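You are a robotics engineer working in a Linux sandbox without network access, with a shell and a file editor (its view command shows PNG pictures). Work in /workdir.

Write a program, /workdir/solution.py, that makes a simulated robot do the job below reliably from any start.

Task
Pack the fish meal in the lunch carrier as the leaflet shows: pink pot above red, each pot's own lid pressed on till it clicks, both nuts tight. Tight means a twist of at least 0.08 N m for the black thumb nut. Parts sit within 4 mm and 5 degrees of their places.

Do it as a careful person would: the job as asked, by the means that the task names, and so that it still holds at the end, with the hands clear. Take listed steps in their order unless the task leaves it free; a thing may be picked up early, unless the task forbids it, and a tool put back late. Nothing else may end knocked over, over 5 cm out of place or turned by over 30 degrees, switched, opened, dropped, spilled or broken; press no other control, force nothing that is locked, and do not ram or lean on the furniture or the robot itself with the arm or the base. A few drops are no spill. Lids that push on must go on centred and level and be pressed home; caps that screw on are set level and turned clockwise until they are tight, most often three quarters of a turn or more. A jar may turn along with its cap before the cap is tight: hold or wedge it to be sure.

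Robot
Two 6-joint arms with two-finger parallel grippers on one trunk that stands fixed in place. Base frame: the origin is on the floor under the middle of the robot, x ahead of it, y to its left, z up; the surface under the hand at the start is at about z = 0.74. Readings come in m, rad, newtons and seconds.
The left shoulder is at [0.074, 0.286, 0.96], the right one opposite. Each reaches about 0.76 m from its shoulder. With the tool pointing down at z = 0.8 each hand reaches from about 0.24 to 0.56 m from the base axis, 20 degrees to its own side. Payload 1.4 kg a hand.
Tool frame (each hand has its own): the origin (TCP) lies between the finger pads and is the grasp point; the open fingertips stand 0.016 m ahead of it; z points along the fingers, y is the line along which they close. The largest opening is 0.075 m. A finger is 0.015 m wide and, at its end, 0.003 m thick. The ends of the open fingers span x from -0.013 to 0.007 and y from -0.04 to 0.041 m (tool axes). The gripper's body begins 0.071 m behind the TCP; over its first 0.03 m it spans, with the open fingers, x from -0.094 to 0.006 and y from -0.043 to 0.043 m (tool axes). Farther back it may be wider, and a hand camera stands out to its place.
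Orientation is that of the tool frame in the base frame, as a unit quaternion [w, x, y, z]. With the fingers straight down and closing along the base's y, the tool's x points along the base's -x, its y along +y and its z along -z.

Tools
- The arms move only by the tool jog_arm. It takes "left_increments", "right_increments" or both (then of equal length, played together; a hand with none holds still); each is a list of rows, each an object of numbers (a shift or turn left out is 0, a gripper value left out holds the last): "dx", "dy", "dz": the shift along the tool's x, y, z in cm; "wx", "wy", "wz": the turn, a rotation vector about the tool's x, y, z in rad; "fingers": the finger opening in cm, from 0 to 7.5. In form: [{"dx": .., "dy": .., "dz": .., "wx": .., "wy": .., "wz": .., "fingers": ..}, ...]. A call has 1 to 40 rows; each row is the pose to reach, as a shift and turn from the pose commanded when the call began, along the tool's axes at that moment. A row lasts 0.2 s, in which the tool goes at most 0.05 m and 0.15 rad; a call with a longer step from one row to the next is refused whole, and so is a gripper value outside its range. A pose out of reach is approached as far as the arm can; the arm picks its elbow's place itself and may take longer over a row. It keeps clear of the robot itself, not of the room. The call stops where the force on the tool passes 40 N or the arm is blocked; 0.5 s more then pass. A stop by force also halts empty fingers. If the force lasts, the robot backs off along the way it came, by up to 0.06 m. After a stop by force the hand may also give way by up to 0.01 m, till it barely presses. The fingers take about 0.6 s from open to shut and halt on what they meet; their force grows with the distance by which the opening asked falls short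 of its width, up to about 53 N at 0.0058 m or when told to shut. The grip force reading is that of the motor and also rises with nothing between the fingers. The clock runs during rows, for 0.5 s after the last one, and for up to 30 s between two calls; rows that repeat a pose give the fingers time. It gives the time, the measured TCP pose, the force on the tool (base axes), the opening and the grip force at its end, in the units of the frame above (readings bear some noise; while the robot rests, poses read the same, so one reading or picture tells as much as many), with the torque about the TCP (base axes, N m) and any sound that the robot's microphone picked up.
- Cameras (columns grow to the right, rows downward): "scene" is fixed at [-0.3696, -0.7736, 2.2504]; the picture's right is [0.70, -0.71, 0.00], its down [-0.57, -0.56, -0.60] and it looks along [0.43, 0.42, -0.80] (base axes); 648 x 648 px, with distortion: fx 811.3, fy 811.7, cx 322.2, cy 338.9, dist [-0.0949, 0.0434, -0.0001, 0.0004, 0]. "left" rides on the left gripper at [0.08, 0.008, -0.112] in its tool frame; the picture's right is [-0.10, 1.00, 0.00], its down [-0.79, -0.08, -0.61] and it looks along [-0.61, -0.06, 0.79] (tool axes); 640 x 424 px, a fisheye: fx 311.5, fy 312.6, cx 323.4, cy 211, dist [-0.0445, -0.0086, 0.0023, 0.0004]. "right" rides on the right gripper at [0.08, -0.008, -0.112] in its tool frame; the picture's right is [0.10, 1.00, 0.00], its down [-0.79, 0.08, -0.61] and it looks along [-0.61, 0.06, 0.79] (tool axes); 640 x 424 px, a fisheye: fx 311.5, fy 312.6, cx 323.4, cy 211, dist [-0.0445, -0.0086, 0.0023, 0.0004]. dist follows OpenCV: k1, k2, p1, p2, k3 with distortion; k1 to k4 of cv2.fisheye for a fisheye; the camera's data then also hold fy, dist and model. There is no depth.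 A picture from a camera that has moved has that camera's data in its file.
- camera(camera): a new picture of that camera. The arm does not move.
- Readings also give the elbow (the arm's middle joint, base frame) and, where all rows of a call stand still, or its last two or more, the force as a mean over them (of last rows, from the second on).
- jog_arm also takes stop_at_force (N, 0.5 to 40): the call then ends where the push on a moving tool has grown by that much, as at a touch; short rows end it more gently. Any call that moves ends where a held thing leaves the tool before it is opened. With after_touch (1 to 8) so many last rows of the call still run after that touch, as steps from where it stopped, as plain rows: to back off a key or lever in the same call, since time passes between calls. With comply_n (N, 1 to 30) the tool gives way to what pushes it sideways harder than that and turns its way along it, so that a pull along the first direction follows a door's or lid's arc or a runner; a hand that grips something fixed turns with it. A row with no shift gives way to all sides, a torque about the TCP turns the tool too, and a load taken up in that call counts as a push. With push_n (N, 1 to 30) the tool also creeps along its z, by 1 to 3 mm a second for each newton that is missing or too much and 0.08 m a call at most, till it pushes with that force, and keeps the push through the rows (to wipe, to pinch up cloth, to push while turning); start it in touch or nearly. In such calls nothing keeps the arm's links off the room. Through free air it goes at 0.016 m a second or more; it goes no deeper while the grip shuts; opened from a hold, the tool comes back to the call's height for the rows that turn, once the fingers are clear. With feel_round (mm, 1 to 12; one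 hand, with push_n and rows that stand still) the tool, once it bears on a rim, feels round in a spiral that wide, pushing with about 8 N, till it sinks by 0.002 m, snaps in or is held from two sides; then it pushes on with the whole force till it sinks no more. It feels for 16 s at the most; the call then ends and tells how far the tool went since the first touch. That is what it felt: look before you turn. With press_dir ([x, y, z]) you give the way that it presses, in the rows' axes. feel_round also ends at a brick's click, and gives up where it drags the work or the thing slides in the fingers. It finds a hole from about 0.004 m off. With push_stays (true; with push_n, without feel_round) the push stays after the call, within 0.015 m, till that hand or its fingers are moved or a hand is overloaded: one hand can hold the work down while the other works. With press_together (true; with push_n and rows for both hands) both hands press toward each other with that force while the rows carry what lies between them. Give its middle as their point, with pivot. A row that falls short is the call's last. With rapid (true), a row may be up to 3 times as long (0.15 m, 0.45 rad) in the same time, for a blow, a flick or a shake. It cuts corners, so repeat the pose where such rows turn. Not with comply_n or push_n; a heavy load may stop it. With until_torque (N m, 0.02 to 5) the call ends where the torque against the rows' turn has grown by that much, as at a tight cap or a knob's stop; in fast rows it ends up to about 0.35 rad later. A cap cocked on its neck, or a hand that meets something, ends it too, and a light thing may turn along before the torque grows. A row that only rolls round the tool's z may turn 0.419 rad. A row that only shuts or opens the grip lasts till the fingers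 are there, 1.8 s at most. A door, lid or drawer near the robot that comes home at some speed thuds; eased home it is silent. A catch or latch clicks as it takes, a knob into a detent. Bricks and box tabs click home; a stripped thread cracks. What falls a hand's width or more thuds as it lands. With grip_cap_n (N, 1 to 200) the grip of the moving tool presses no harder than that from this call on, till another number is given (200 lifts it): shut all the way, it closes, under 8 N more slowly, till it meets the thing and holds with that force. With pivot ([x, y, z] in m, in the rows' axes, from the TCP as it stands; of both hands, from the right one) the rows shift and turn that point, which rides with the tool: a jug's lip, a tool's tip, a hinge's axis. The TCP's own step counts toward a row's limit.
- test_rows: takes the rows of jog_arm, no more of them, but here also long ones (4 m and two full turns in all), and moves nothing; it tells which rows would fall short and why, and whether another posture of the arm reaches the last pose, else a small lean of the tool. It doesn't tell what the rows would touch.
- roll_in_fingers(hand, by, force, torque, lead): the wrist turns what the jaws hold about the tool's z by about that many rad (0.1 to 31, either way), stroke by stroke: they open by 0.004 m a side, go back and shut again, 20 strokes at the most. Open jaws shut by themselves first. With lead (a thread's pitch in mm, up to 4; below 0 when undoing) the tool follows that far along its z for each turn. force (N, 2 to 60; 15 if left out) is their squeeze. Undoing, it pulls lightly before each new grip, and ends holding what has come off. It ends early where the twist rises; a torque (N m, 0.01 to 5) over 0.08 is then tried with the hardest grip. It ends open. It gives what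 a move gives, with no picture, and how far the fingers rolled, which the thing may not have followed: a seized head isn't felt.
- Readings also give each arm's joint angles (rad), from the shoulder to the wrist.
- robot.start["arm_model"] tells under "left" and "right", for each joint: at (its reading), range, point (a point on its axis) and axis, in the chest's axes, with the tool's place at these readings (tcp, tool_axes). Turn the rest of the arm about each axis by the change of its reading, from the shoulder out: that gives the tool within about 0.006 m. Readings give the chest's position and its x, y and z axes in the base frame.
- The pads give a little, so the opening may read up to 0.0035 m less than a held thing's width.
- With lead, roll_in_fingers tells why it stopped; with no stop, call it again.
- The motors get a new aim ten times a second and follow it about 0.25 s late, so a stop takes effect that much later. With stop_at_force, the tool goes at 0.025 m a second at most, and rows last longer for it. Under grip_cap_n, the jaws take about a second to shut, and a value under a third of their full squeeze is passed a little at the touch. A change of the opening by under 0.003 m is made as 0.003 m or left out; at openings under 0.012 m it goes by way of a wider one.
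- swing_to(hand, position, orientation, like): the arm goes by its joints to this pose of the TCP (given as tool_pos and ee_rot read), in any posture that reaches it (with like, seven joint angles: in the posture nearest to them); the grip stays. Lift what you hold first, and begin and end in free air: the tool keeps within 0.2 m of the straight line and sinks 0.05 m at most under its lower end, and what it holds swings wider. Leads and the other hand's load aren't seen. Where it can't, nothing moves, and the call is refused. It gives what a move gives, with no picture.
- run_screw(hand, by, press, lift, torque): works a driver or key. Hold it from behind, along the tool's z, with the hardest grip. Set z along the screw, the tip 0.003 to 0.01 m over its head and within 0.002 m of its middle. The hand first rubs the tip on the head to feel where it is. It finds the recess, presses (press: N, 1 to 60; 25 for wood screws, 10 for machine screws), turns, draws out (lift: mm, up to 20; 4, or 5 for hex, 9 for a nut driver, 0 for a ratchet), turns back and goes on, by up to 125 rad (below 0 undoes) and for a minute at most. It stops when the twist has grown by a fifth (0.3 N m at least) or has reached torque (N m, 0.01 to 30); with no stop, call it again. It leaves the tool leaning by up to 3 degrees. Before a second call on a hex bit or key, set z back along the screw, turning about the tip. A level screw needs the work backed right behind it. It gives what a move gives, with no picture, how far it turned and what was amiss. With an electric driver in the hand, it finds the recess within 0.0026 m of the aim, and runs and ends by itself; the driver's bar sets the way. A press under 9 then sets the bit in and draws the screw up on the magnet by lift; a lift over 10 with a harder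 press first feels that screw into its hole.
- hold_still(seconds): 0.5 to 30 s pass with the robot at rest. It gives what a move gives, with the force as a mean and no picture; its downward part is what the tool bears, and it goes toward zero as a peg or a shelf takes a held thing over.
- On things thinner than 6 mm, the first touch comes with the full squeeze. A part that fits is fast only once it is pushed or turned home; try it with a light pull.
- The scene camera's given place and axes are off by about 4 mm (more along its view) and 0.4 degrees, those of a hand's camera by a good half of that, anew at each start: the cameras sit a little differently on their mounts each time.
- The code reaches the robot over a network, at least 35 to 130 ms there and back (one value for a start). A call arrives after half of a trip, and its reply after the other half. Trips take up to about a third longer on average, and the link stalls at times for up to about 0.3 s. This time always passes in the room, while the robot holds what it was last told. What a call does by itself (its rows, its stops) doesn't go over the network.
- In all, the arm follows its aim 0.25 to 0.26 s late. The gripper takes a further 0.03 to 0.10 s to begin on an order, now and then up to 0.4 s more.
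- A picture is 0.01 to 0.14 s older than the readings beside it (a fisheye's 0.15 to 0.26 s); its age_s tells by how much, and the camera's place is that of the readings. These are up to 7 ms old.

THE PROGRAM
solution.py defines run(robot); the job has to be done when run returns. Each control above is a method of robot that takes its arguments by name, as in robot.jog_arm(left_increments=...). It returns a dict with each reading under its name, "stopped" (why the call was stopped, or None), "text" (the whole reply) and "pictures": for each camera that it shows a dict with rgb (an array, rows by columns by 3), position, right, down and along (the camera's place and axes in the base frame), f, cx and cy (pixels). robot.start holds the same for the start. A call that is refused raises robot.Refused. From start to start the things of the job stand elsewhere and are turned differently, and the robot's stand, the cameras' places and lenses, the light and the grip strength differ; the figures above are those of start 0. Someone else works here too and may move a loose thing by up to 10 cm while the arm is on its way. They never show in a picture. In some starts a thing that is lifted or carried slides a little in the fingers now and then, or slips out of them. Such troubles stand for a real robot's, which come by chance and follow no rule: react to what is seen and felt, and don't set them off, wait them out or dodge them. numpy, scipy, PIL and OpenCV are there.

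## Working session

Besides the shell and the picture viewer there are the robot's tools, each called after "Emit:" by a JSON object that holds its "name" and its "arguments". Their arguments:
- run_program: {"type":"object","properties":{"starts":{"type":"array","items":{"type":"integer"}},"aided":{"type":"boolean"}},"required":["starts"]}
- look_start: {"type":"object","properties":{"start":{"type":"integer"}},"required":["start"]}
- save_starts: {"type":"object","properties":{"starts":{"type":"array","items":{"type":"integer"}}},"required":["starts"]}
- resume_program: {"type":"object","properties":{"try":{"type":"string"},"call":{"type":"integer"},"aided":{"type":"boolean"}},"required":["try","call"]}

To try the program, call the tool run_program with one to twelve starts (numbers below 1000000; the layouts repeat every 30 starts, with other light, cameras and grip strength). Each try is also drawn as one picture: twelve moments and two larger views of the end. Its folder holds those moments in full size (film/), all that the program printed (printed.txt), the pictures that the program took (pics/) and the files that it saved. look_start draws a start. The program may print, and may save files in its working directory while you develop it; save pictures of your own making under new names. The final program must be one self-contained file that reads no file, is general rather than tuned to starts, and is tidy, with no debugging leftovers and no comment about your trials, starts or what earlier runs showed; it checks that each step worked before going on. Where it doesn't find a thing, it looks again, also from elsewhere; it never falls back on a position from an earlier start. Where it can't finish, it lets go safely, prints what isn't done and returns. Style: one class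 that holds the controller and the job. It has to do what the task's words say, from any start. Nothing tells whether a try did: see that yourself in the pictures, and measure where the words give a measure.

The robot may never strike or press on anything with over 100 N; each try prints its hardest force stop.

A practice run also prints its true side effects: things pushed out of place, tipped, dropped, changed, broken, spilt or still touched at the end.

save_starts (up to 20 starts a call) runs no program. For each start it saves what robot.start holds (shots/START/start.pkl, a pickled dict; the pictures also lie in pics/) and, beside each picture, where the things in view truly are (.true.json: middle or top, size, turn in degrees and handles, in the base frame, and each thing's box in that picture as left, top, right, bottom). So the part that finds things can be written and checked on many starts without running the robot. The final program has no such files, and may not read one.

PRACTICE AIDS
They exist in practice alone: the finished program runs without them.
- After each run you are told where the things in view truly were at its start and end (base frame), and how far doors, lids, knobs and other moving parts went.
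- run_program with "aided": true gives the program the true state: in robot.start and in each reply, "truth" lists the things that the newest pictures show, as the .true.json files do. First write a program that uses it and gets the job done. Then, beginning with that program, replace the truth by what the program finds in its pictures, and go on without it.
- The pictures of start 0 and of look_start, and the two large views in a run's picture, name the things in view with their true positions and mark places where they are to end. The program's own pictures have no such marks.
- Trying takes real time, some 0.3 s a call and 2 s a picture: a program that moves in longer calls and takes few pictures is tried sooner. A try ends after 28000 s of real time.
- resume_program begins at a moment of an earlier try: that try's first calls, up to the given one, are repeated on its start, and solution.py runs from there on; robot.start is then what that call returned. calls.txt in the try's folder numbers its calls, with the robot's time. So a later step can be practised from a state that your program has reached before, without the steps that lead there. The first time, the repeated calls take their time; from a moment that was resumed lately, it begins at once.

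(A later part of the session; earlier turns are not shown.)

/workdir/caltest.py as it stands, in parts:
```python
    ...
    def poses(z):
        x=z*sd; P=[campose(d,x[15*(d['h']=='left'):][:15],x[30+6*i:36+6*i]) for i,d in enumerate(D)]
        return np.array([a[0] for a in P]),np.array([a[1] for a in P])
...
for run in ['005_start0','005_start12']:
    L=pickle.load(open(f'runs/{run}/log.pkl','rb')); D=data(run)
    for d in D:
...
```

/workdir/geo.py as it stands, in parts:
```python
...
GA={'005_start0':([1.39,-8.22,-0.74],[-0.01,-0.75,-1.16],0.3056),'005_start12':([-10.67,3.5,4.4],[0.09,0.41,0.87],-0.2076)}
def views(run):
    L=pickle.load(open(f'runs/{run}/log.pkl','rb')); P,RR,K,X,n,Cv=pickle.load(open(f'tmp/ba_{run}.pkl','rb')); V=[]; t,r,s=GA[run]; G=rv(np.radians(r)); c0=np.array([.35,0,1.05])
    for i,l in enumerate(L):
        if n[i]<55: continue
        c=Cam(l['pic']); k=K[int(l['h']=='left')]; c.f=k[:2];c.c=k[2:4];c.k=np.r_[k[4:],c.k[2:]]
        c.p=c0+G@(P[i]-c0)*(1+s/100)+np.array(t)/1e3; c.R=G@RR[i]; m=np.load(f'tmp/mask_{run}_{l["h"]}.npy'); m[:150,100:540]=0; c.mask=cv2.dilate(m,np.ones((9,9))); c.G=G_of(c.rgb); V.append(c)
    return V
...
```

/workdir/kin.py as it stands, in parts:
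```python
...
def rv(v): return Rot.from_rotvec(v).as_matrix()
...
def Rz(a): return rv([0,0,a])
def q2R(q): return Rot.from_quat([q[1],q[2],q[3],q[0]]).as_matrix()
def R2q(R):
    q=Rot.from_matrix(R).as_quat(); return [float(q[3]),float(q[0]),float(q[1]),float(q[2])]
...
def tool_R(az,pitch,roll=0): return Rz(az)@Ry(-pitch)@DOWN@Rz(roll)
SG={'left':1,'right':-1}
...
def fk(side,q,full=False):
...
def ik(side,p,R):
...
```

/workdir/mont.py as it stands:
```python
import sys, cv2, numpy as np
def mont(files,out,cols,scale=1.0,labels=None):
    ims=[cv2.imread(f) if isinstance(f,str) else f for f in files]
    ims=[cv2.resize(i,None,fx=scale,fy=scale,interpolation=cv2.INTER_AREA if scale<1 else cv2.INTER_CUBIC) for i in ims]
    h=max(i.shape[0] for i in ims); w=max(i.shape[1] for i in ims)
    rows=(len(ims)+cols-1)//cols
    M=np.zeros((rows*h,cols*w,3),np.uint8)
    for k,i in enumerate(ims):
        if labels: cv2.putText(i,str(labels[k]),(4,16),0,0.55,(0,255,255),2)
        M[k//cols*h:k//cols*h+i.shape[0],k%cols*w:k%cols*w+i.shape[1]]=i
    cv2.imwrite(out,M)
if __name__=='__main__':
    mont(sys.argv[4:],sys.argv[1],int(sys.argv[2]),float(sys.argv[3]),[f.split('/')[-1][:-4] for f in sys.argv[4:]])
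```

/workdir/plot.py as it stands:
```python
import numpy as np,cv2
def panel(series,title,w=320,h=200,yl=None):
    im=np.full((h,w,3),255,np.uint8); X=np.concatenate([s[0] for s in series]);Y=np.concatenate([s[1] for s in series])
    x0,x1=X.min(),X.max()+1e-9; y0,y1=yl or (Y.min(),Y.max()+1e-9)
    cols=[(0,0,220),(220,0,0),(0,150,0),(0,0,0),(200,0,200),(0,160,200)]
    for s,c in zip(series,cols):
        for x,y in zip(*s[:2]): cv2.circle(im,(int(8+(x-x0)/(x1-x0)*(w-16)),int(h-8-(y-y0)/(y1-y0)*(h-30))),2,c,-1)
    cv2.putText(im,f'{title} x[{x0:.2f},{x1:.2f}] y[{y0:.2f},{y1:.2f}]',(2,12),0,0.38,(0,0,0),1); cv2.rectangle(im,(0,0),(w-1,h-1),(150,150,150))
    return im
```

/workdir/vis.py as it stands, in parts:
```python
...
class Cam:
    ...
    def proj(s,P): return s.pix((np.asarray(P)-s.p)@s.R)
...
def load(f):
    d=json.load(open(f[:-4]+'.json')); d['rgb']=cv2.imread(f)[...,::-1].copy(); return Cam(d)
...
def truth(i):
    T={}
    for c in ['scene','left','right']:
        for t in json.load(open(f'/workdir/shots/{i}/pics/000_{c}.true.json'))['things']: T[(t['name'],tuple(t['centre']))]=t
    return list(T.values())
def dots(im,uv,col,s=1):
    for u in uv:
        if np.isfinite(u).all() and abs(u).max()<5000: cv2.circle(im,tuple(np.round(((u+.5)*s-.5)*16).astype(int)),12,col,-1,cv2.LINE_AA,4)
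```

```bash
cd /workdir
cat > base.py <<'E'
"""Experiment harness with fixed calibration (dev only)."""
import sys,time,pickle
sys.path.insert(0,'/workdir')
from vis import *
np.set_printoptions(precision=4,suppress=True,linewidth=200)
class Base:
    def __init__(s,robot,cal=None):
        s.robot=robot; s.r=robot.start; s.log=[]; s.cal=cal or {h:np.zeros(15) for h in SG}
        s.cmd={h:s.read(h) for h in SG}; s.t0=time.time()
    def read(s,h): return np.array(s.r[h+'_tool_pos']),q2R(s.r[h+'_ee_rot'])
    def q(s,h): return ik(h,*s.read(h))
    def pose(s,h):
        p,R=fk(h,s.q(h)+s.cal[h][:6]); return p+s.cal[h][6:9],R
    def toq(s,h,p,R):
        q=ik(h,np.array(p)-s.cal[h][6:9],R)
        if q is None: raise RuntimeError(f'no reach {h} {p}')
        return q-s.cal[h][:6]
    def call(s,name,**k):
        r=getattr(s.robot,name)(**k); s.log.append((name,k,{a:b for a,b in r.items() if a!='pictures'}))
        if 't' in r: s.r=r
        extra=[l for l in r['text'].split('\n') if not l.startswith(('t:','left_','right_','chest','left joints','right joints','taken'))]
        if r['stopped'] or extra: print(' *',len(s.log),name,r['stopped'],extra)
        return r
    def swing(s,h,p,R):
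        s.cmd[h]=fk(h,s.toq(h,p,R)); return s.call('swing_to',hand=h,position=s.cmd[h][0].tolist(),orientation=R2q(s.cmd[h][1]))
    def rows(s,h,poses,fingers=None,**k):
        p0,R0=s.cmd[h]; rows=[]
        for p,R in poses:
            d=(p-p0)@R0*100; w=Rot.from_matrix(R0.T@R).as_rotvec(); row=dict(zip(('dx','dy','dz','wx','wy','wz'),map(float,(*d,*w))))
            if fingers is not None: row['fingers']=fingers*100
            rows.append(row)
        r=s.call('jog_arm',**{h+'_increments':rows},**k); s.cmd[h]=s.read(h) if r['stopped'] else poses[-1]; return r
    def move(s,h,p,R=None,step=0.03,hold=0,**k):
        p0,R0=fk(h,ik(h,*s.cmd[h])+s.cal[h][:6]); p0=p0+s.cal[h][6:9]; R=R0 if R is None else R; p=np.array(p,float)
        w=Rot.from_matrix(R@R0.T).as_rotvec(); n=int(max(np.linalg.norm(p-p0)/step,np.linalg.norm(w)/0.12))+1
        P=[fk(h,s.toq(h,p0+(p-p0)*t,rv(w*t)@R0)) for t in np.arange(1,n+1)/n]; P+=[P[-1]]*hold
        for i in range(0,len(P),40):
            r=s.rows(h,P[i:i+40],**k)
            if r['stopped']: break
        return r
    def grip(s,h,w,**k): return s.rows(h,[s.cmd[h]]*2,fingers=w,**k)
    def pic(s,h):
        r=s.call('camera',camera=h); s.log[-1][2]['pic']={k:v for k,v in r['pictures'][h].items()}; return r
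    def show(s,h,tag=''):
        p,R=s.pose(h); print(tag,'t',s.r['t'],'p',p,'F',s.r[h+'_ft_force'],'T',s.r[h+'_ft_torque'],'w',s.r[h+'_gripper_width'],s.r[h+'_grasp_force'])
    def save(s): pickle.dump(s.log,open('log.pkl','wb')); print('real',time.time()-s.t0)
def cal12():
    r=np.radians
    return {'left':np.r_[r([-0.48,0.24,0.38,3.52,-2.29,2.19]),np.array([16.35+2.5,2.3+2,-4.09])/1e3,np.array([-1.02,-0.56,-2.65])/1e3,r([-0.08,-0.35,0])],
            'right':np.r_[r([0.15,0.33,0.2,1.88,0.8,1.81]),np.array([6.8+2.5,-0.55,-3.58])/1e3,np.array([-1.55,1.03,0.26])/1e3,r([0,-0.09,0])]}
E
cat > solution.py <<'E'
import sys; sys.path.insert(0,'/workdir')
from base import *
def run(robot):
    b=Base(robot,cal12()); h='right'
    b.swing('left',[0.35,0.3,1.0],tool_R(0,0))
    b.swing(h,[0.38,-0.2,0.97],tool_R(0.3,0.3)); b.call('hold_still',seconds=0.5)
    q0=ik(h,*b.cmd[h])
    for d in [0,2,4,6,8,10,12,14,16,14,12,10,8,6,4,2,0,-2,-4,-6,10,0,20,0]:
        b.rows(h,[fk(h,q0+d/1000)]); print(d,np.round((b.q(h)-q0)*1000,1),np.round((np.delete(b.r[h+'_joint angles'],2)-q0)*1000),b.r['t'])
    b.call('hold_still',seconds=2); print(np.round((b.q(h)-q0)*1000,1)); print('real',time.time()-b.t0)
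    # fingers at several openings
    b.swing(h,[0.5,-0.1,1.02],tool_R(0.3,0.6))
    for w in (0.075,0.054,0.026,0.0):
        b.grip(h,w); b.show(h); b.pic(h)
    b.grip(h,0.075)
    # right gripper seen by the left camera
    b.swing(h,[0.4,-0.12,1.0],tool_R(0,0))
    b.swing('left',[0.36,0.14,1.12],tool_R(-1.4,0.75)); b.call('hold_still',seconds=0.5)
    for az in (0,0.8,1.57,2.2,-0.8,-1.4):
        try: b.swing(h,[0.38,-0.1,0.98],tool_R(az,0))
        except Exception as e: print(e); continue
        b.call('hold_still',seconds=0.5); b.pic('left')
    b.swing('left',[0.35,0.3,1.0],tool_R(0,0))
    # grip the near rod and carry the frame
    rod=np.array([0.463-0.072,-0.008+0.004,0]); R=tool_R(0.75,0.45)
    b.swing(h,rod+[0,0,0.98],R); b.grip(h,0.03); b.pic(h); b.move(h,rod+[0,0,0.90],hold=2); b.pic(h); b.show(h)
    b.grip(h,0); b.show(h); b.pic(h)
    b.move(h,rod+[0,0,0.91],hold=2); b.show(h); b.pic(h); b.pic('scene')
    b.move(h,[0.36-0.041,0.059,0.91],Rz(-0.9)@R,step=0.01,hold=2); b.show(h); b.pic(h)
    b.move(h,[0.36-0.041,0.059,0.90],hold=2); b.grip(h,0.03); b.move(h,[0.36-0.041,0.059,0.98]); b.pic(h)
    b.save()
E
```

```text
(no output)
```

Emit:
{"name": "run_program", "arguments": {"starts": [12]}}

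```text
start 12: the program crashed; ended at 31 s after 39 calls; force stops 0; side effects: none; picture: runs/006_start12/film.png
truly, at the start (base frame, m): carrier frame middle [0.463, -0.008, 0.833], turned 177.0 degrees; rice tier middle [0.472, 0.404, 0.769], turned -49.0 degrees; cup tier middle [0.462, 0.263, 0.769], turned -49.0 degrees; cup tier middle [0.313, 0.416, 0.769], turned -49.0 degrees; red dip pot middle [0.507, -0.303, 0.76], turned -90.0 degrees; yellow dip pot middle [0.606, -0.275, 0.756], turned -162.0 degrees; pink dip pot middle [0.462, -0.37, 0.76], turned -90.0 degrees; green dip pot middle [0.462, -0.237, 0.76], turned -90.0 degrees; round carrier cover middle [0.303, 0.274, 0.754], turned -94.0 degrees; carrier handle middle [0.277, -0.23, 0.765], turned -90.0 degrees; red dip lid middle [0.367, -0.237, 0.749], turned -90.0 degrees; yellow dip lid middle [0.367, -0.37, 0.749], turned -90.0 degrees; pink dip lid middle [0.412, -0.17, 0.749], turned -90.0 degrees; green dip lid middle [0.412, -0.303, 0.749], turned -90.0 degrees; black thumb nut middle [0.196, -0.247, 0.747], turned -157.0 degrees; black thumb nut middle [0.257, -0.37, 0.751], turned -90.0 degrees
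truly, at the end (base frame, m): carrier frame middle [0.463, -0.008, 0.833], turned 177.0 degrees; rice tier middle [0.472, 0.404, 0.769], turned -49.0 degrees; cup tier middle [0.462, 0.263, 0.769], turned -49.0 degrees; cup tier middle [0.313, 0.416, 0.769], turned -49.0 degrees; red dip pot middle [0.507, -0.303, 0.76], turned -90.0 degrees; yellow dip pot middle [0.606, -0.275, 0.756], turned -162.0 degrees; pink dip pot middle [0.462, -0.37, 0.76], turned -90.0 degrees; green dip pot middle [0.462, -0.237, 0.76], turned -90.0 degrees; round carrier cover middle [0.303, 0.274, 0.754], turned -94.0 degrees; carrier handle middle [0.277, -0.23, 0.765], turned -90.0 degrees; red dip lid middle [0.367, -0.237, 0.749], turned -90.0 degrees; yellow dip lid middle [0.367, -0.37, 0.749], turned -90.0 degrees; pink dip lid middle [0.412, -0.17, 0.749], turned -90.0 degrees; green dip lid middle [0.412, -0.303, 0.749], turned -90.0 degrees; black thumb nut middle [0.196, -0.247, 0.747], turned -157.0 degrees; black thumb nut middle [0.257, -0.37, 0.751], turned -90.0 degrees
5. 11. 10. 10.] 9.2
16 [ 9.6 14.6 18.5 14.3  9.9 12.2] [10. 14. 19. 12. 10. 12.] 9.9
14 [13.3 15.1 14.1 16.6 12.9 13.5] [12. 14. 15. 16. 12. 12.] 10.7
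12 [11.9 12.4 18.2  8.7 11.4 11.9] [12. 14. 17. 11. 12. 12.] 11.4
10 [ 9.1 13.7 16.   9.5 10.9 11.2] [ 8. 14. 15. 11. 10. 12.] 12.2
8 [ 9.1 10.3  9.4  7.2 10.8 10.9] [ 8. 10. 10.  7. 12. 12.] 12.9
6 [ 8.1 10.3  9.7  6.8 10.4 10. ] [ 8. 10. 10.  7. 12. 10.] 13.7
4 [2.2 5.7 8.  2.6 4.6 7.1] [1. 5. 8. 2. 5. 9.] 14.4
2 [2.7 5.  6.1 1.  4.3 1.2] [3. 5. 5. 2. 5. 3.] 15.2
0 [ 5.4  5.6 -3.2  3.5  6.   3.3] [ 5.  5. -2.  4.  6.  5.] 15.9
-2 [ 0.2  5.5 -2.9  2.8 -0.8  3.7] [ 0.  5. -4.  4. -1.  2.] 16.7
-4 [-2.1  1.4 -4.3 -1.8  0.1  3. ] [-2.  2. -4. -3. -1.  2.] 17.4
-6 [-1.   1.1 -8.9 -1.4 -1.7  0. ] [ 0.  2. -9. -2. -2. -0.] 18.2
10 [8.  9.2 5.2 1.9 7.  4.1] [8. 7. 7. 0. 6. 3.] 18.9
0 [ 6.7  5.   6.7 -3.8  5.8  2.7] [ 7.  7.  7. -3.  6.  3.] 19.7
20 [20.1 18.3 14.6 11.6 18.8 17.4] [19. 17. 14. 12. 17. 17.] 20.4
0 [ 4.3 14.8  2.5  2.9  4.   5.2] [ 3. 14.  3.  2.  3.  5.] 21.2
[ 5.2 13.1  4.6  0.9  6.5  5.7]
real 33.86416506767273
 t 25.8 p [ 0.4992 -0.1003  1.021 ] F [-0.8, -0.5, -1.4] T [0.02, -0.01, 0.02] w 0.075 0.0
 t 26.9 p [ 0.5005 -0.1001  1.0199] F [1.1, 0.0, -0.6] T [0.02, 0.0, 0.0] w 0.054 0.1
 t 28.1 p [ 0.5006 -0.1003  1.0199] F [-1.4, -0.2, -0.5] T [-0.03, -0.01, -0.01] w 0.026 0.0
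 t 29.4 p [ 0.5006 -0.1004  1.0199] F [0.2, 0.5, 0.3] T [-0.01, 0.02, -0.04] w 0.0 43.1
Traceback (most recent call last):
  File "solution.py", line 17, in run
    b.swing(h,[0.4,-0.12,1.0],tool_R(0,0))
    ~~~~~~~^^^^^^^^^^^^^^^^^^^^^^^^^^^^^^^
  File "/workdir/base.py", line 25, in swing
    s.cmd[h]=fk(h,s.toq(h,p,R)); return s.call('swing_to',hand=h,position=s.cmd[h][0].tolist(),orientation=R2q(s.cmd[h][1]))
                                        ~~~~~~^^^^^^^^^^^^^^^^^^^^^^^^^^^^^^^^^^^^^^^^^^^^^^^^^^^^^^^^^^^^^^^^^^^^^^^^^^^^^^
  File "/workdir/base.py", line 19, in call
    r=getattr(s.robot,name)(**k); s.log.append((name,k,{a:b for a,b in r.items() if a!='pictures'}))
Refused: it found no way there; nothing moved
```

```bash
cd /workdir; head -12 runs/006_start12/printed.txt; python -c "
from kin import *
print(ik('right',np.array([0.4,-0.12,1.0]),tool_R(0,0)))"
```

```text
0 [-1.3  4.  -1.8  3.8  5.8  9. ] [-2.  3. -0.  2.  5.  7.] 3.9
2 [ 0.2  3.9 -0.9  3.1  5.7  6.6] [0. 2. 1. 2. 5. 5.] 4.7
4 [3.5 4.7 3.8 5.5 4.9 5.9] [3. 5. 5. 5. 5. 5.] 5.4
6 [4.5 4.6 5.1 4.6 7.5 8.6] [3. 5. 5. 5. 6. 9.] 6.2
8 [ 3.7  3.1 10.8  2.4  4.7  6.5] [3. 5. 8. 4. 5. 9.] 6.9
10 [ 3.2  4.6 10.6  4.9  4.3  8. ] [ 3.  5. 10.  5.  5.  9.] 7.7
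12 [ 9.2 12.5 10.7 12.2 11.2  9.2] [10. 12. 12. 11. 12. 10.] 8.4
14 [ 9.5 13.1 14.3 11.6  8.8 10. ] [10. 12. 15. 11. 10. 10.] 9.2
16 [ 9.6 14.6 18.5 14.3  9.9 12.2] [10. 14. 19. 12. 10. 12.] 9.9
14 [13.3 15.1 14.1 16.6 12.9 13.5] [12. 14. 15. 16. 12. 12.] 10.7
12 [11.9 12.4 18.2  8.7 11.4 11.9] [12. 14. 17. 11. 12. 12.] 11.4
10 [ 9.1 13.7 16.   9.5 10.9 11.2] [ 8. 14. 15. 11. 10. 12.] 12.2
[0.43833656 0.66255508 0.85829755 1.62074002 1.57079633 0.43833656]
```

```bash
cd /workdir; cat > solution.py <<'E'
import sys; sys.path.insert(0,'/workdir')
from base import *
def run(robot):
  b=Base(robot,cal12()); h='right'
  try:
    b.swing('left',[0.35,0.3,1.0],tool_R(0,0))
    b.swing(h,[0.38,-0.2,0.97],tool_R(0.3,0.4)); rng=np.random.default_rng(0); R=tool_R(0.3,0.4)
    for gain in (0.5,1.0,0.7):
      for k in range(2):
        p=np.array([0.38,-0.2,0.97])+rng.normal(0,0.004,3); c=np.zeros(3); out=[]
        for i in range(6):
            b.move(h,p+c,R); e=p-b.pose(h)[0]; c+=gain*e; out.append(np.round(e*1e3,1).tolist())
        print(gain,out)
    print('real',time.time()-b.t0,b.r['t'])
    b.swing(h,[0.35,-0.14,0.98],tool_R(0,0))
    b.swing('left',[0.33,0.12,1.1],tool_R(-1.4,0.75)); b.call('hold_still',seconds=0.5)
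    for az in (0,0.8,1.57,2.2,-0.8,-1.4):
        try: b.swing(h,[0.35,-0.14,0.98],tool_R(az,0))
        except Exception as e: print(e); continue
        b.call('hold_still',seconds=0.5); b.pic('left')
    b.swing('left',[0.35,0.3,1.0],tool_R(0,0))
    rod=np.array([0.463-0.072,-0.008+0.004,0]); R=tool_R(0.75,0.45)
    b.swing(h,rod+[0,0,0.98],R); b.grip(h,0.03); b.pic(h); b.move(h,rod+[0,0,0.90],hold=2); b.pic(h); b.show(h)
    b.grip(h,0); b.show(h); b.pic(h)
    b.move(h,rod+[0,0,0.91],hold=2); b.show(h); b.pic(h); b.pic('scene')
    b.move(h,[0.36-0.041,0.059,0.91],Rz(-0.9)@R,step=0.01,hold=2); b.show(h); b.pic(h)
    b.move(h,[0.36-0.041,0.059,0.90],hold=2); b.grip(h,0.03); b.move(h,[0.36-0.041,0.059,0.98]); b.pic(h)
  finally: b.save()
E
```

```text
(no output)
```

Emit:
{"name": "run_program", "arguments": {"starts": [12]}}

```text
start 12: the program ran to its end; ended at 60 s after 76 calls; force stops 0; side effects: none; picture: runs/007_start12/film.png
truly, at the start (base frame, m): carrier frame middle [0.463, -0.008, 0.833], turned 177.0 degrees; rice tier middle [0.472, 0.404, 0.769], turned -49.0 degrees; cup tier middle [0.462, 0.263, 0.769], turned -49.0 degrees; cup tier middle [0.313, 0.416, 0.769], turned -49.0 degrees; red dip pot middle [0.507, -0.303, 0.76], turned -90.0 degrees; yellow dip pot middle [0.606, -0.275, 0.756], turned -162.0 degrees; pink dip pot middle [0.462, -0.37, 0.76], turned -90.0 degrees; green dip pot middle [0.462, -0.237, 0.76], turned -90.0 degrees; round carrier cover middle [0.303, 0.274, 0.754], turned -94.0 degrees; carrier handle middle [0.277, -0.23, 0.765], turned -90.0 degrees; red dip lid middle [0.367, -0.237, 0.749], turned -90.0 degrees; yellow dip lid middle [0.367, -0.37, 0.749], turned -90.0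 degrees; pink dip lid middle [0.412, -0.17, 0.749], turned -90.0 degrees; green dip lid middle [0.412, -0.303, 0.749], turned -90.0 degrees; black thumb nut middle [0.196, -0.247, 0.747], turned -157.0 degrees; black thumb nut middle [0.257, -0.37, 0.751], turned -90.0 degrees
truly, at the end (base frame, m): carrier frame middle [0.36, 0.0, 0.833], turned 126.0 degrees; rice tier middle [0.472, 0.404, 0.769], turned -49.0 degrees; cup tier middle [0.462, 0.263, 0.769], turned -49.0 degrees; cup tier middle [0.313, 0.416, 0.769], turned -49.0 degrees; red dip pot middle [0.507, -0.303, 0.76], turned -90.0 degrees; yellow dip pot middle [0.606, -0.275, 0.756], turned -162.0 degrees; pink dip pot middle [0.462, -0.37, 0.76], turned -90.0 degrees; green dip pot middle [0.462, -0.237, 0.76], turned -90.0 degrees; round carrier cover middle [0.303, 0.274, 0.754], turned -94.0 degrees; carrier handle middle [0.277, -0.23, 0.765], turned -90.0 degrees; red dip lid middle [0.367, -0.237, 0.749], turned -90.0 degrees; yellow dip lid middle [0.367, -0.37, 0.749], turned -90.0 degrees; pink dip lid middle [0.412, -0.17, 0.749], turned -90.0 degrees; green dip lid middle [0.412, -0.303, 0.749], turned -90.0 degrees; black thumb nut middle [0.196, -0.247, 0.747], turned -157.0 degrees; black thumb nut middle [0.257, -0.37, 0.751], turned -90.0 degrees
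0.5 [[-0.0, 1.3, 3.0], [-1.0, 0.7, 1.0], [-0.7, 0.4, 0.1], [-0.5, -0.1, -0.1], [-0.5, -0.1, -0.1], [-0.5, -0.1, -0.1]]
0.5 [[-0.1, -0.0, 0.4], [-0.1, -0.1, 0.4], [-0.1, -0.1, 0.4], [-0.0, -0.1, 0.4], [-0.0, -0.1, 0.4], [0.3, 0.1, -0.0]]
1.0 [[1.9, 2.4, -0.1], [0.2, -0.6, 0.9], [-0.8, -0.6, -0.4], [-0.9, -0.4, -0.5], [-0.9, -0.3, -0.5], [-0.0, 0.1, 1.0]]
1.0 [[-2.7, -1.4, 0.0], [0.4, 0.4, 0.1], [0.3, 0.3, 0.2], [0.4, 0.4, 0.2], [0.8, 0.4, 0.3], [0.8, 0.3, 0.3]]
0.7 [[-0.9, 1.2, 0.8], [-0.6, -0.5, 0.8], [-0.6, 0.3, -0.2], [0.1, -0.6, -0.3], [0.1, -0.6, -0.3], [-0.1, -0.0, -0.2]]
0.7 [[0.8, 0.2, -1.1], [0.9, 0.2, 0.3], [0.2, -0.0, 0.7], [0.2, 0.1, 0.6], [-0.9, -0.1, -0.3], [-0.9, -0.2, -0.3]]
real 44.54354476928711 29.2
 t 50.4 p [ 0.3921 -0.0045  0.9045] F [0.0, -0.1, -0.4] T [0.03, 0.0, -0.06] w 0.0304 0.0
 t 51.6 p [ 0.3915 -0.0038  0.9041] F [-0.7, -0.4, 0.7] T [0.11, 0.13, 0.01] w 0.0055 56.1
 t 52.8 p [ 0.3888 -0.0056  0.906 ] F [-0.1, -0.6, -2.0] T [0.09, 0.02, 0.02] w 0.0055 56.0
 t 55.9 p [0.3196 0.0589 0.9058] F [-1.1, -1.6, -3.4] T [0.18, -0.05, 0.03] w 0.0055 55.7
real 126.67152953147888
```

```bash
cd /workdir; for d in runs/005_start0 runs/005_start12 runs/007_start12; do ls -l --time-style=full-iso $d | awk '{print $7,$9}' | tr '\n' ' '; echo; done; python - <<'E'
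from mont import mont
import glob,cv2
f=sorted(glob.glob('runs/007_start12/pics/*.png'))[3:]
ims=[cv2.imread(x)[::-1,::-1].copy() for x in f if 'scene' not in x]
ims=[(255*(i/255)**0.7).astype('uint8') for i in ims]
mont(ims[:12],'tmp/a.png',3,1.0,[x[-13:] for x in f if 'scene' not in x])
E
```

```text
  00:00:00.000000000 calls.txt 08:54:46.772170514 film 00:00:00.000000000 film.png 08:54:25.836169631 log.pkl 08:54:24.569117154 pics 08:47:37.380028760 printed.txt 08:47:36.821400931 solution.py 
  00:00:00.000000000 calls.txt 08:54:12.360169063 film 00:00:00.000000000 film.png 08:53:53.012168247 log.pkl 08:53:51.330999351 pics 08:47:34.397328557 printed.txt 08:47:33.848673054 solution.py 
  00:00:00.000000000 calls.txt 09:12:00.864214130 film 00:00:00.000000000 film.png 09:11:34.576213022 log.pkl 09:11:34.549326803 pics 09:11:34.576213022 printed.txt 09:09:26.936935888 solution.py 
```

View /workdir/tmp/a.png

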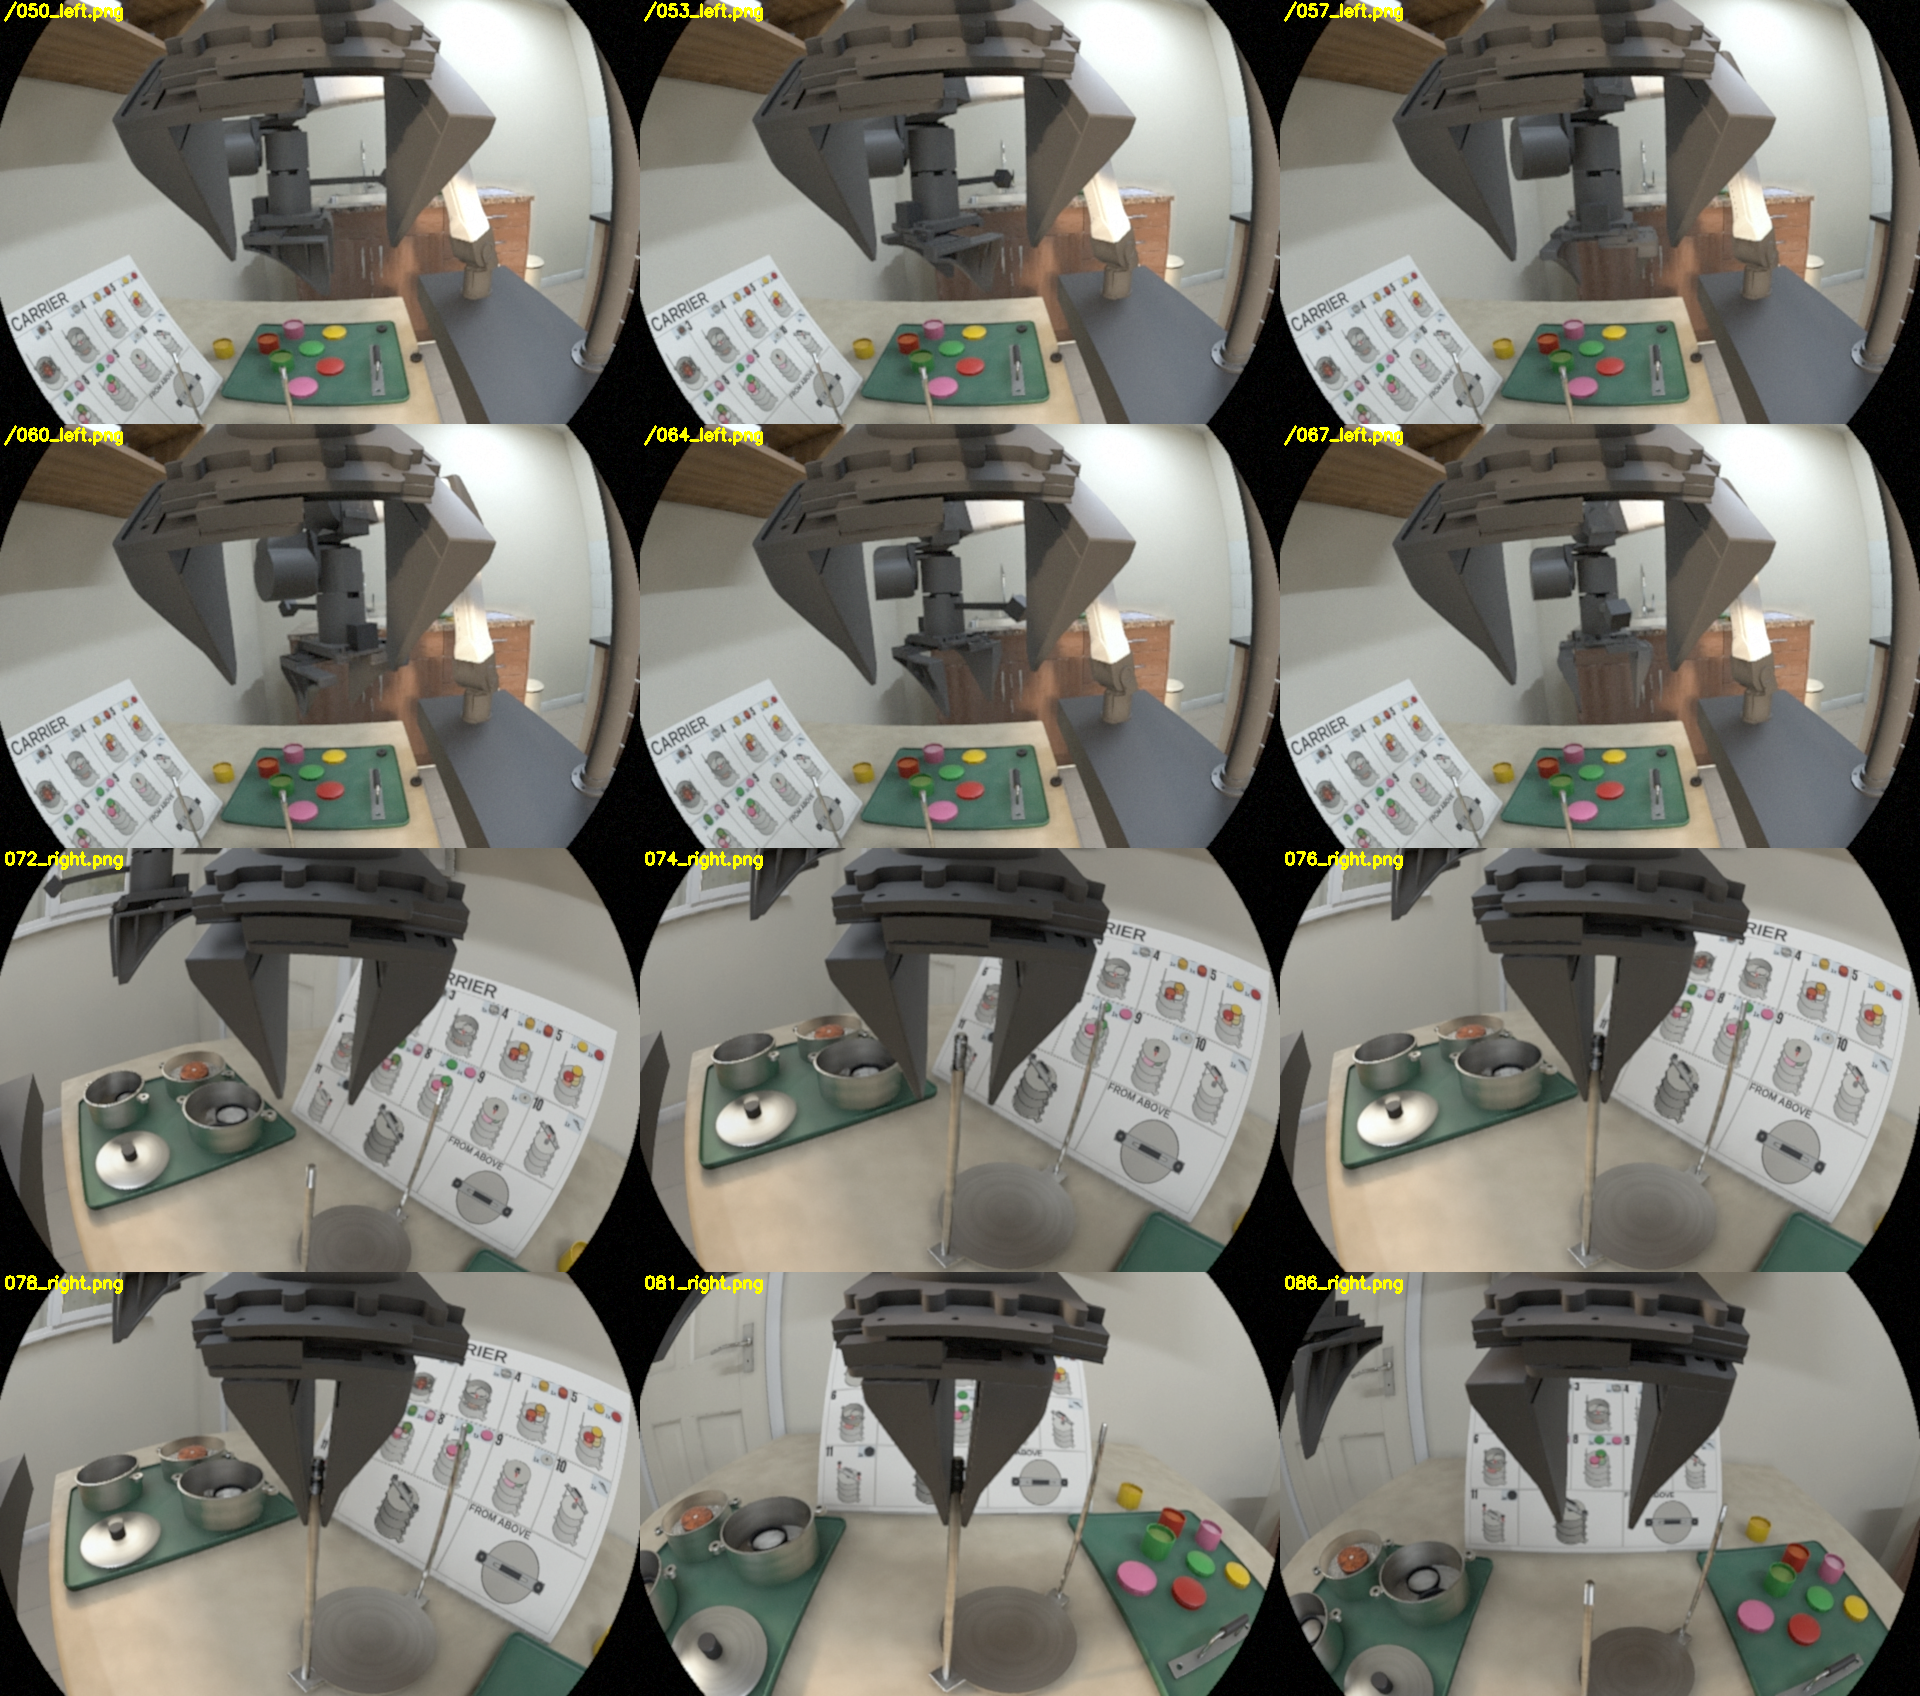

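```bash
cd /workdir; cat >> base.py <<'E'
MOUNT={h:(np.array([.0795,.0078*SG[h],-.1114]),Rot.from_euler('ZYX',[90+5.6*SG[h],0,-37.73],degrees=True).as_matrix()) for h in SG}
def logpics(run,cal):
    L=pickle.load(open(f'runs/{run}/log.pkl','rb')); out=[]; r=None
    for n,k,rep in L:
        if 't' in rep: r=rep
        if n=='camera':
            c=Cam(rep['pic']); h=k['camera']; c.h=h; c.r=r; c.tool={}
            for g in SG:
                p,R=fk(g,ik(g,np.array(r[g+'_tool_pos']),q2R(r[g+'_ee_rot']))+cal[g][:6]); c.tool[g]=(p+cal[g][6:9],R)
            if h!='scene':
                R=c.R@MOUNT[h][1].T; p,R=fk(h,ik(h,c.p-R@MOUNT[h][0],R)+cal[h][:6]); p=p+cal[h][6:9]; c.tool[h]=(p,R)
                c.p=p+R@(MOUNT[h][0]+cal[h][9:12]); c.R=R@rv(cal[h][12:15])@MOUNT[h][1]
            out.append(c)
    return out
def rect(c,o,ex,ey,xr,yr,s=3000,grid=0.02,gam=1):
    X,Y=np.meshgrid(np.arange(xr[0],xr[1],1/s),np.arange(yr[0],yr[1],1/s)); uv=c.proj(np.array(o)+X[...,None]*ex+Y[...,None]*ey).astype(np.float32)
    im=cv2.remap(c.rgb[...,::-1].copy(),uv[...,0],uv[...,1],cv2.INTER_CUBIC); im=(255*(im/255)**gam).astype(np.uint8)
    if grid:
        for x in np.arange(np.ceil(xr[0]/grid),xr[1]/grid)*grid:
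            u=int(round((x-xr[0])*s)); im[::4,u:u+1]=(0,255,255); cv2.putText(im,'%d'%round(x*1e3),(u+1,im.shape[0]-3),0,0.35,(0,255,255))
        for y in np.arange(np.ceil(yr[0]/grid),yr[1]/grid)*grid:
            u=int(round((y-yr[0])*s)); im[u:u+1,::4]=(0,255,255); cv2.putText(im,'%d'%round(y*1e3),(1,u-2),0,0.35,(0,255,255))
    return im
E
python - <<'E'
from base import *
from mont import mont
C=logpics('007_start12',cal12()); ims=[]
p,R=C[0].tool['right']; ims.append(rect(C[0],p,R[:,0],R[:,2],(-.13,.12),(-.26,.03),2400,gam=.55))
p,R=C[2].tool['right']; ims.append(rect(C[2],p-0.06*R[:,0],R[:,1],R[:,2],(-.1,.1),(-.26,.03),2400,gam=.55))
p,R=C[5].tool['right']; ims.append(rect(C[5],p,R[:,1],R[:,2],(-.1,.1),(-.26,.03),2400,gam=.55))
mont(ims,'tmp/a.png',3)
E
```

```text
(no output)
```

View /workdir/tmp/a.png

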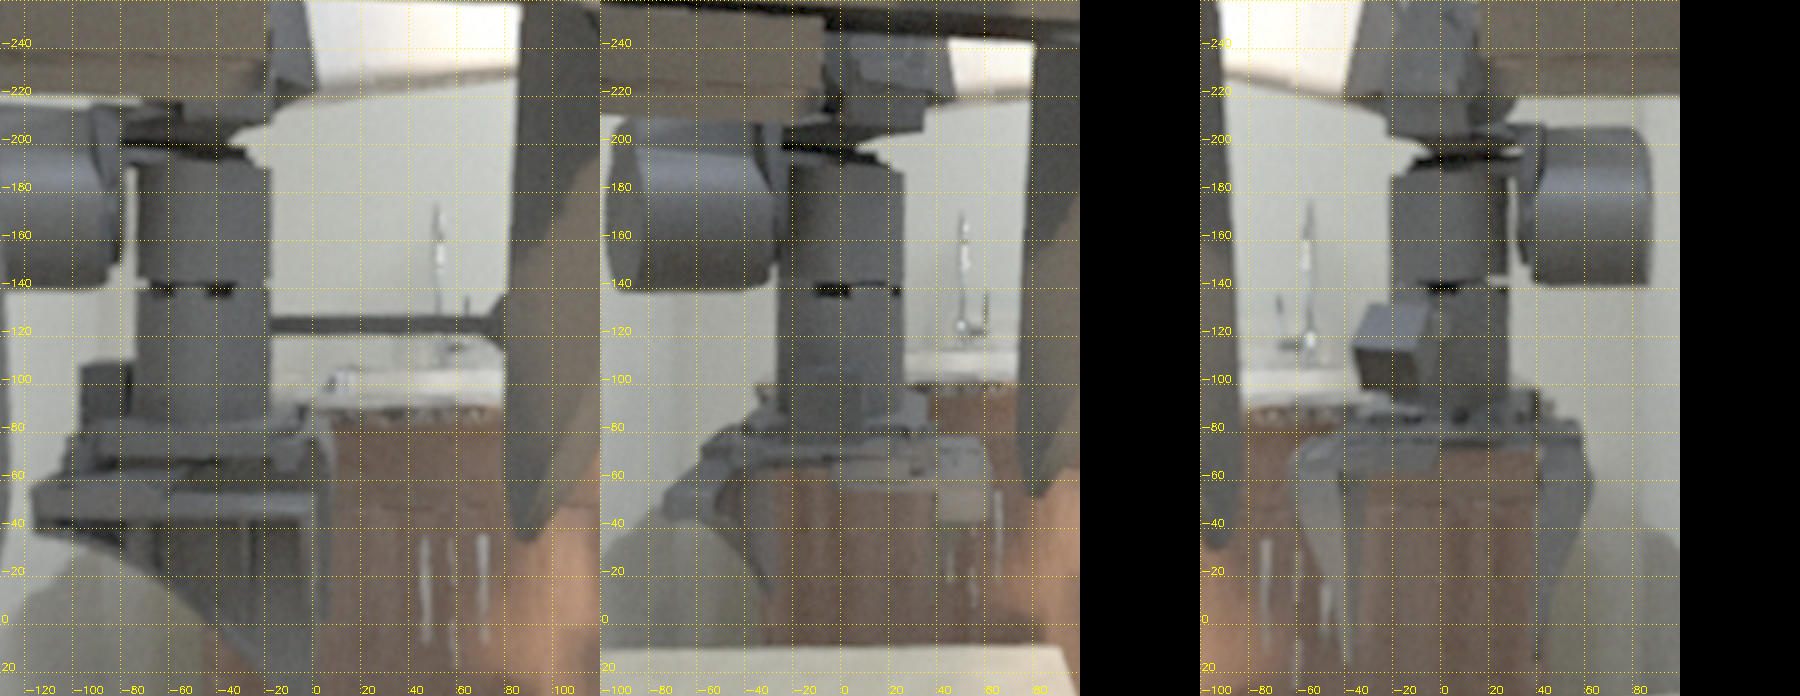

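```bash
cd /workdir; cat > geo2.py <<'E'
from geo import *
from base import rect
GA['005_start12']=([0,0,0],[0,0,0],0); V=views('005_start12')
def stack(o,yaw,xr,yr,s=5000,n=6,vert=False,grid=0.01):
    o=np.array(o,float); ex=Rz(np.radians(yaw))[:,0]; ey=-Rz(np.radians(yaw))[:,1] if not vert else np.array([0,0,-1.]); sc=[]
    for c in V:
        u=c.proj(o+np.array([[0,0,0],ex*xr[0]*.9,ex*xr[1]*.9,ey*yr[0]*.9,ey*yr[1]*.9])); 
        if (np.abs(u-[320,212])<[300,208]).all() and not c.mask[u[:,1].astype(int),u[:,0].astype(int)].any():
            d=c.p-o; sc.append((np.linalg.norm(d)/(abs(d@np.cross(ex,ey))/np.linalg.norm(d))**(1 if vert else .3),c))
    sc.sort(key=lambda a:a[0]); return np.mean([rect(c,o,ex,ey,xr,yr,s,grid) for _,c in sc[:n]],0).astype(np.uint8)
if __name__=='__main__':
  t=[0.313-.0018,0.416-.002]
  ims=[stack([*t,z],-49,(-.09,.09),(-.07,.07),3500) for z in (0.744+0.004,0.744+0.008,0.744+.037)]
  ims+=[stack([*t,z],-49,(-.09,.09),(-.07,.07),3500) for z in (0.744+.042,)]
  ims+=[stack([0.463-.0037,-.008-.0014,z],177,(-.09,.09),(-.07,.07),3500) for z in (0.747,)]
  ims+=[np.vstack([stack([0.277-.003,-.23+.0005,z],-90,(-.09,.09),(-.023,.023),3500) for z in (0.748,0.76,0.780)])]
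  mont(ims,'tmp/a.png',3)
E
python geo2.py
```

```text
(no output)
```

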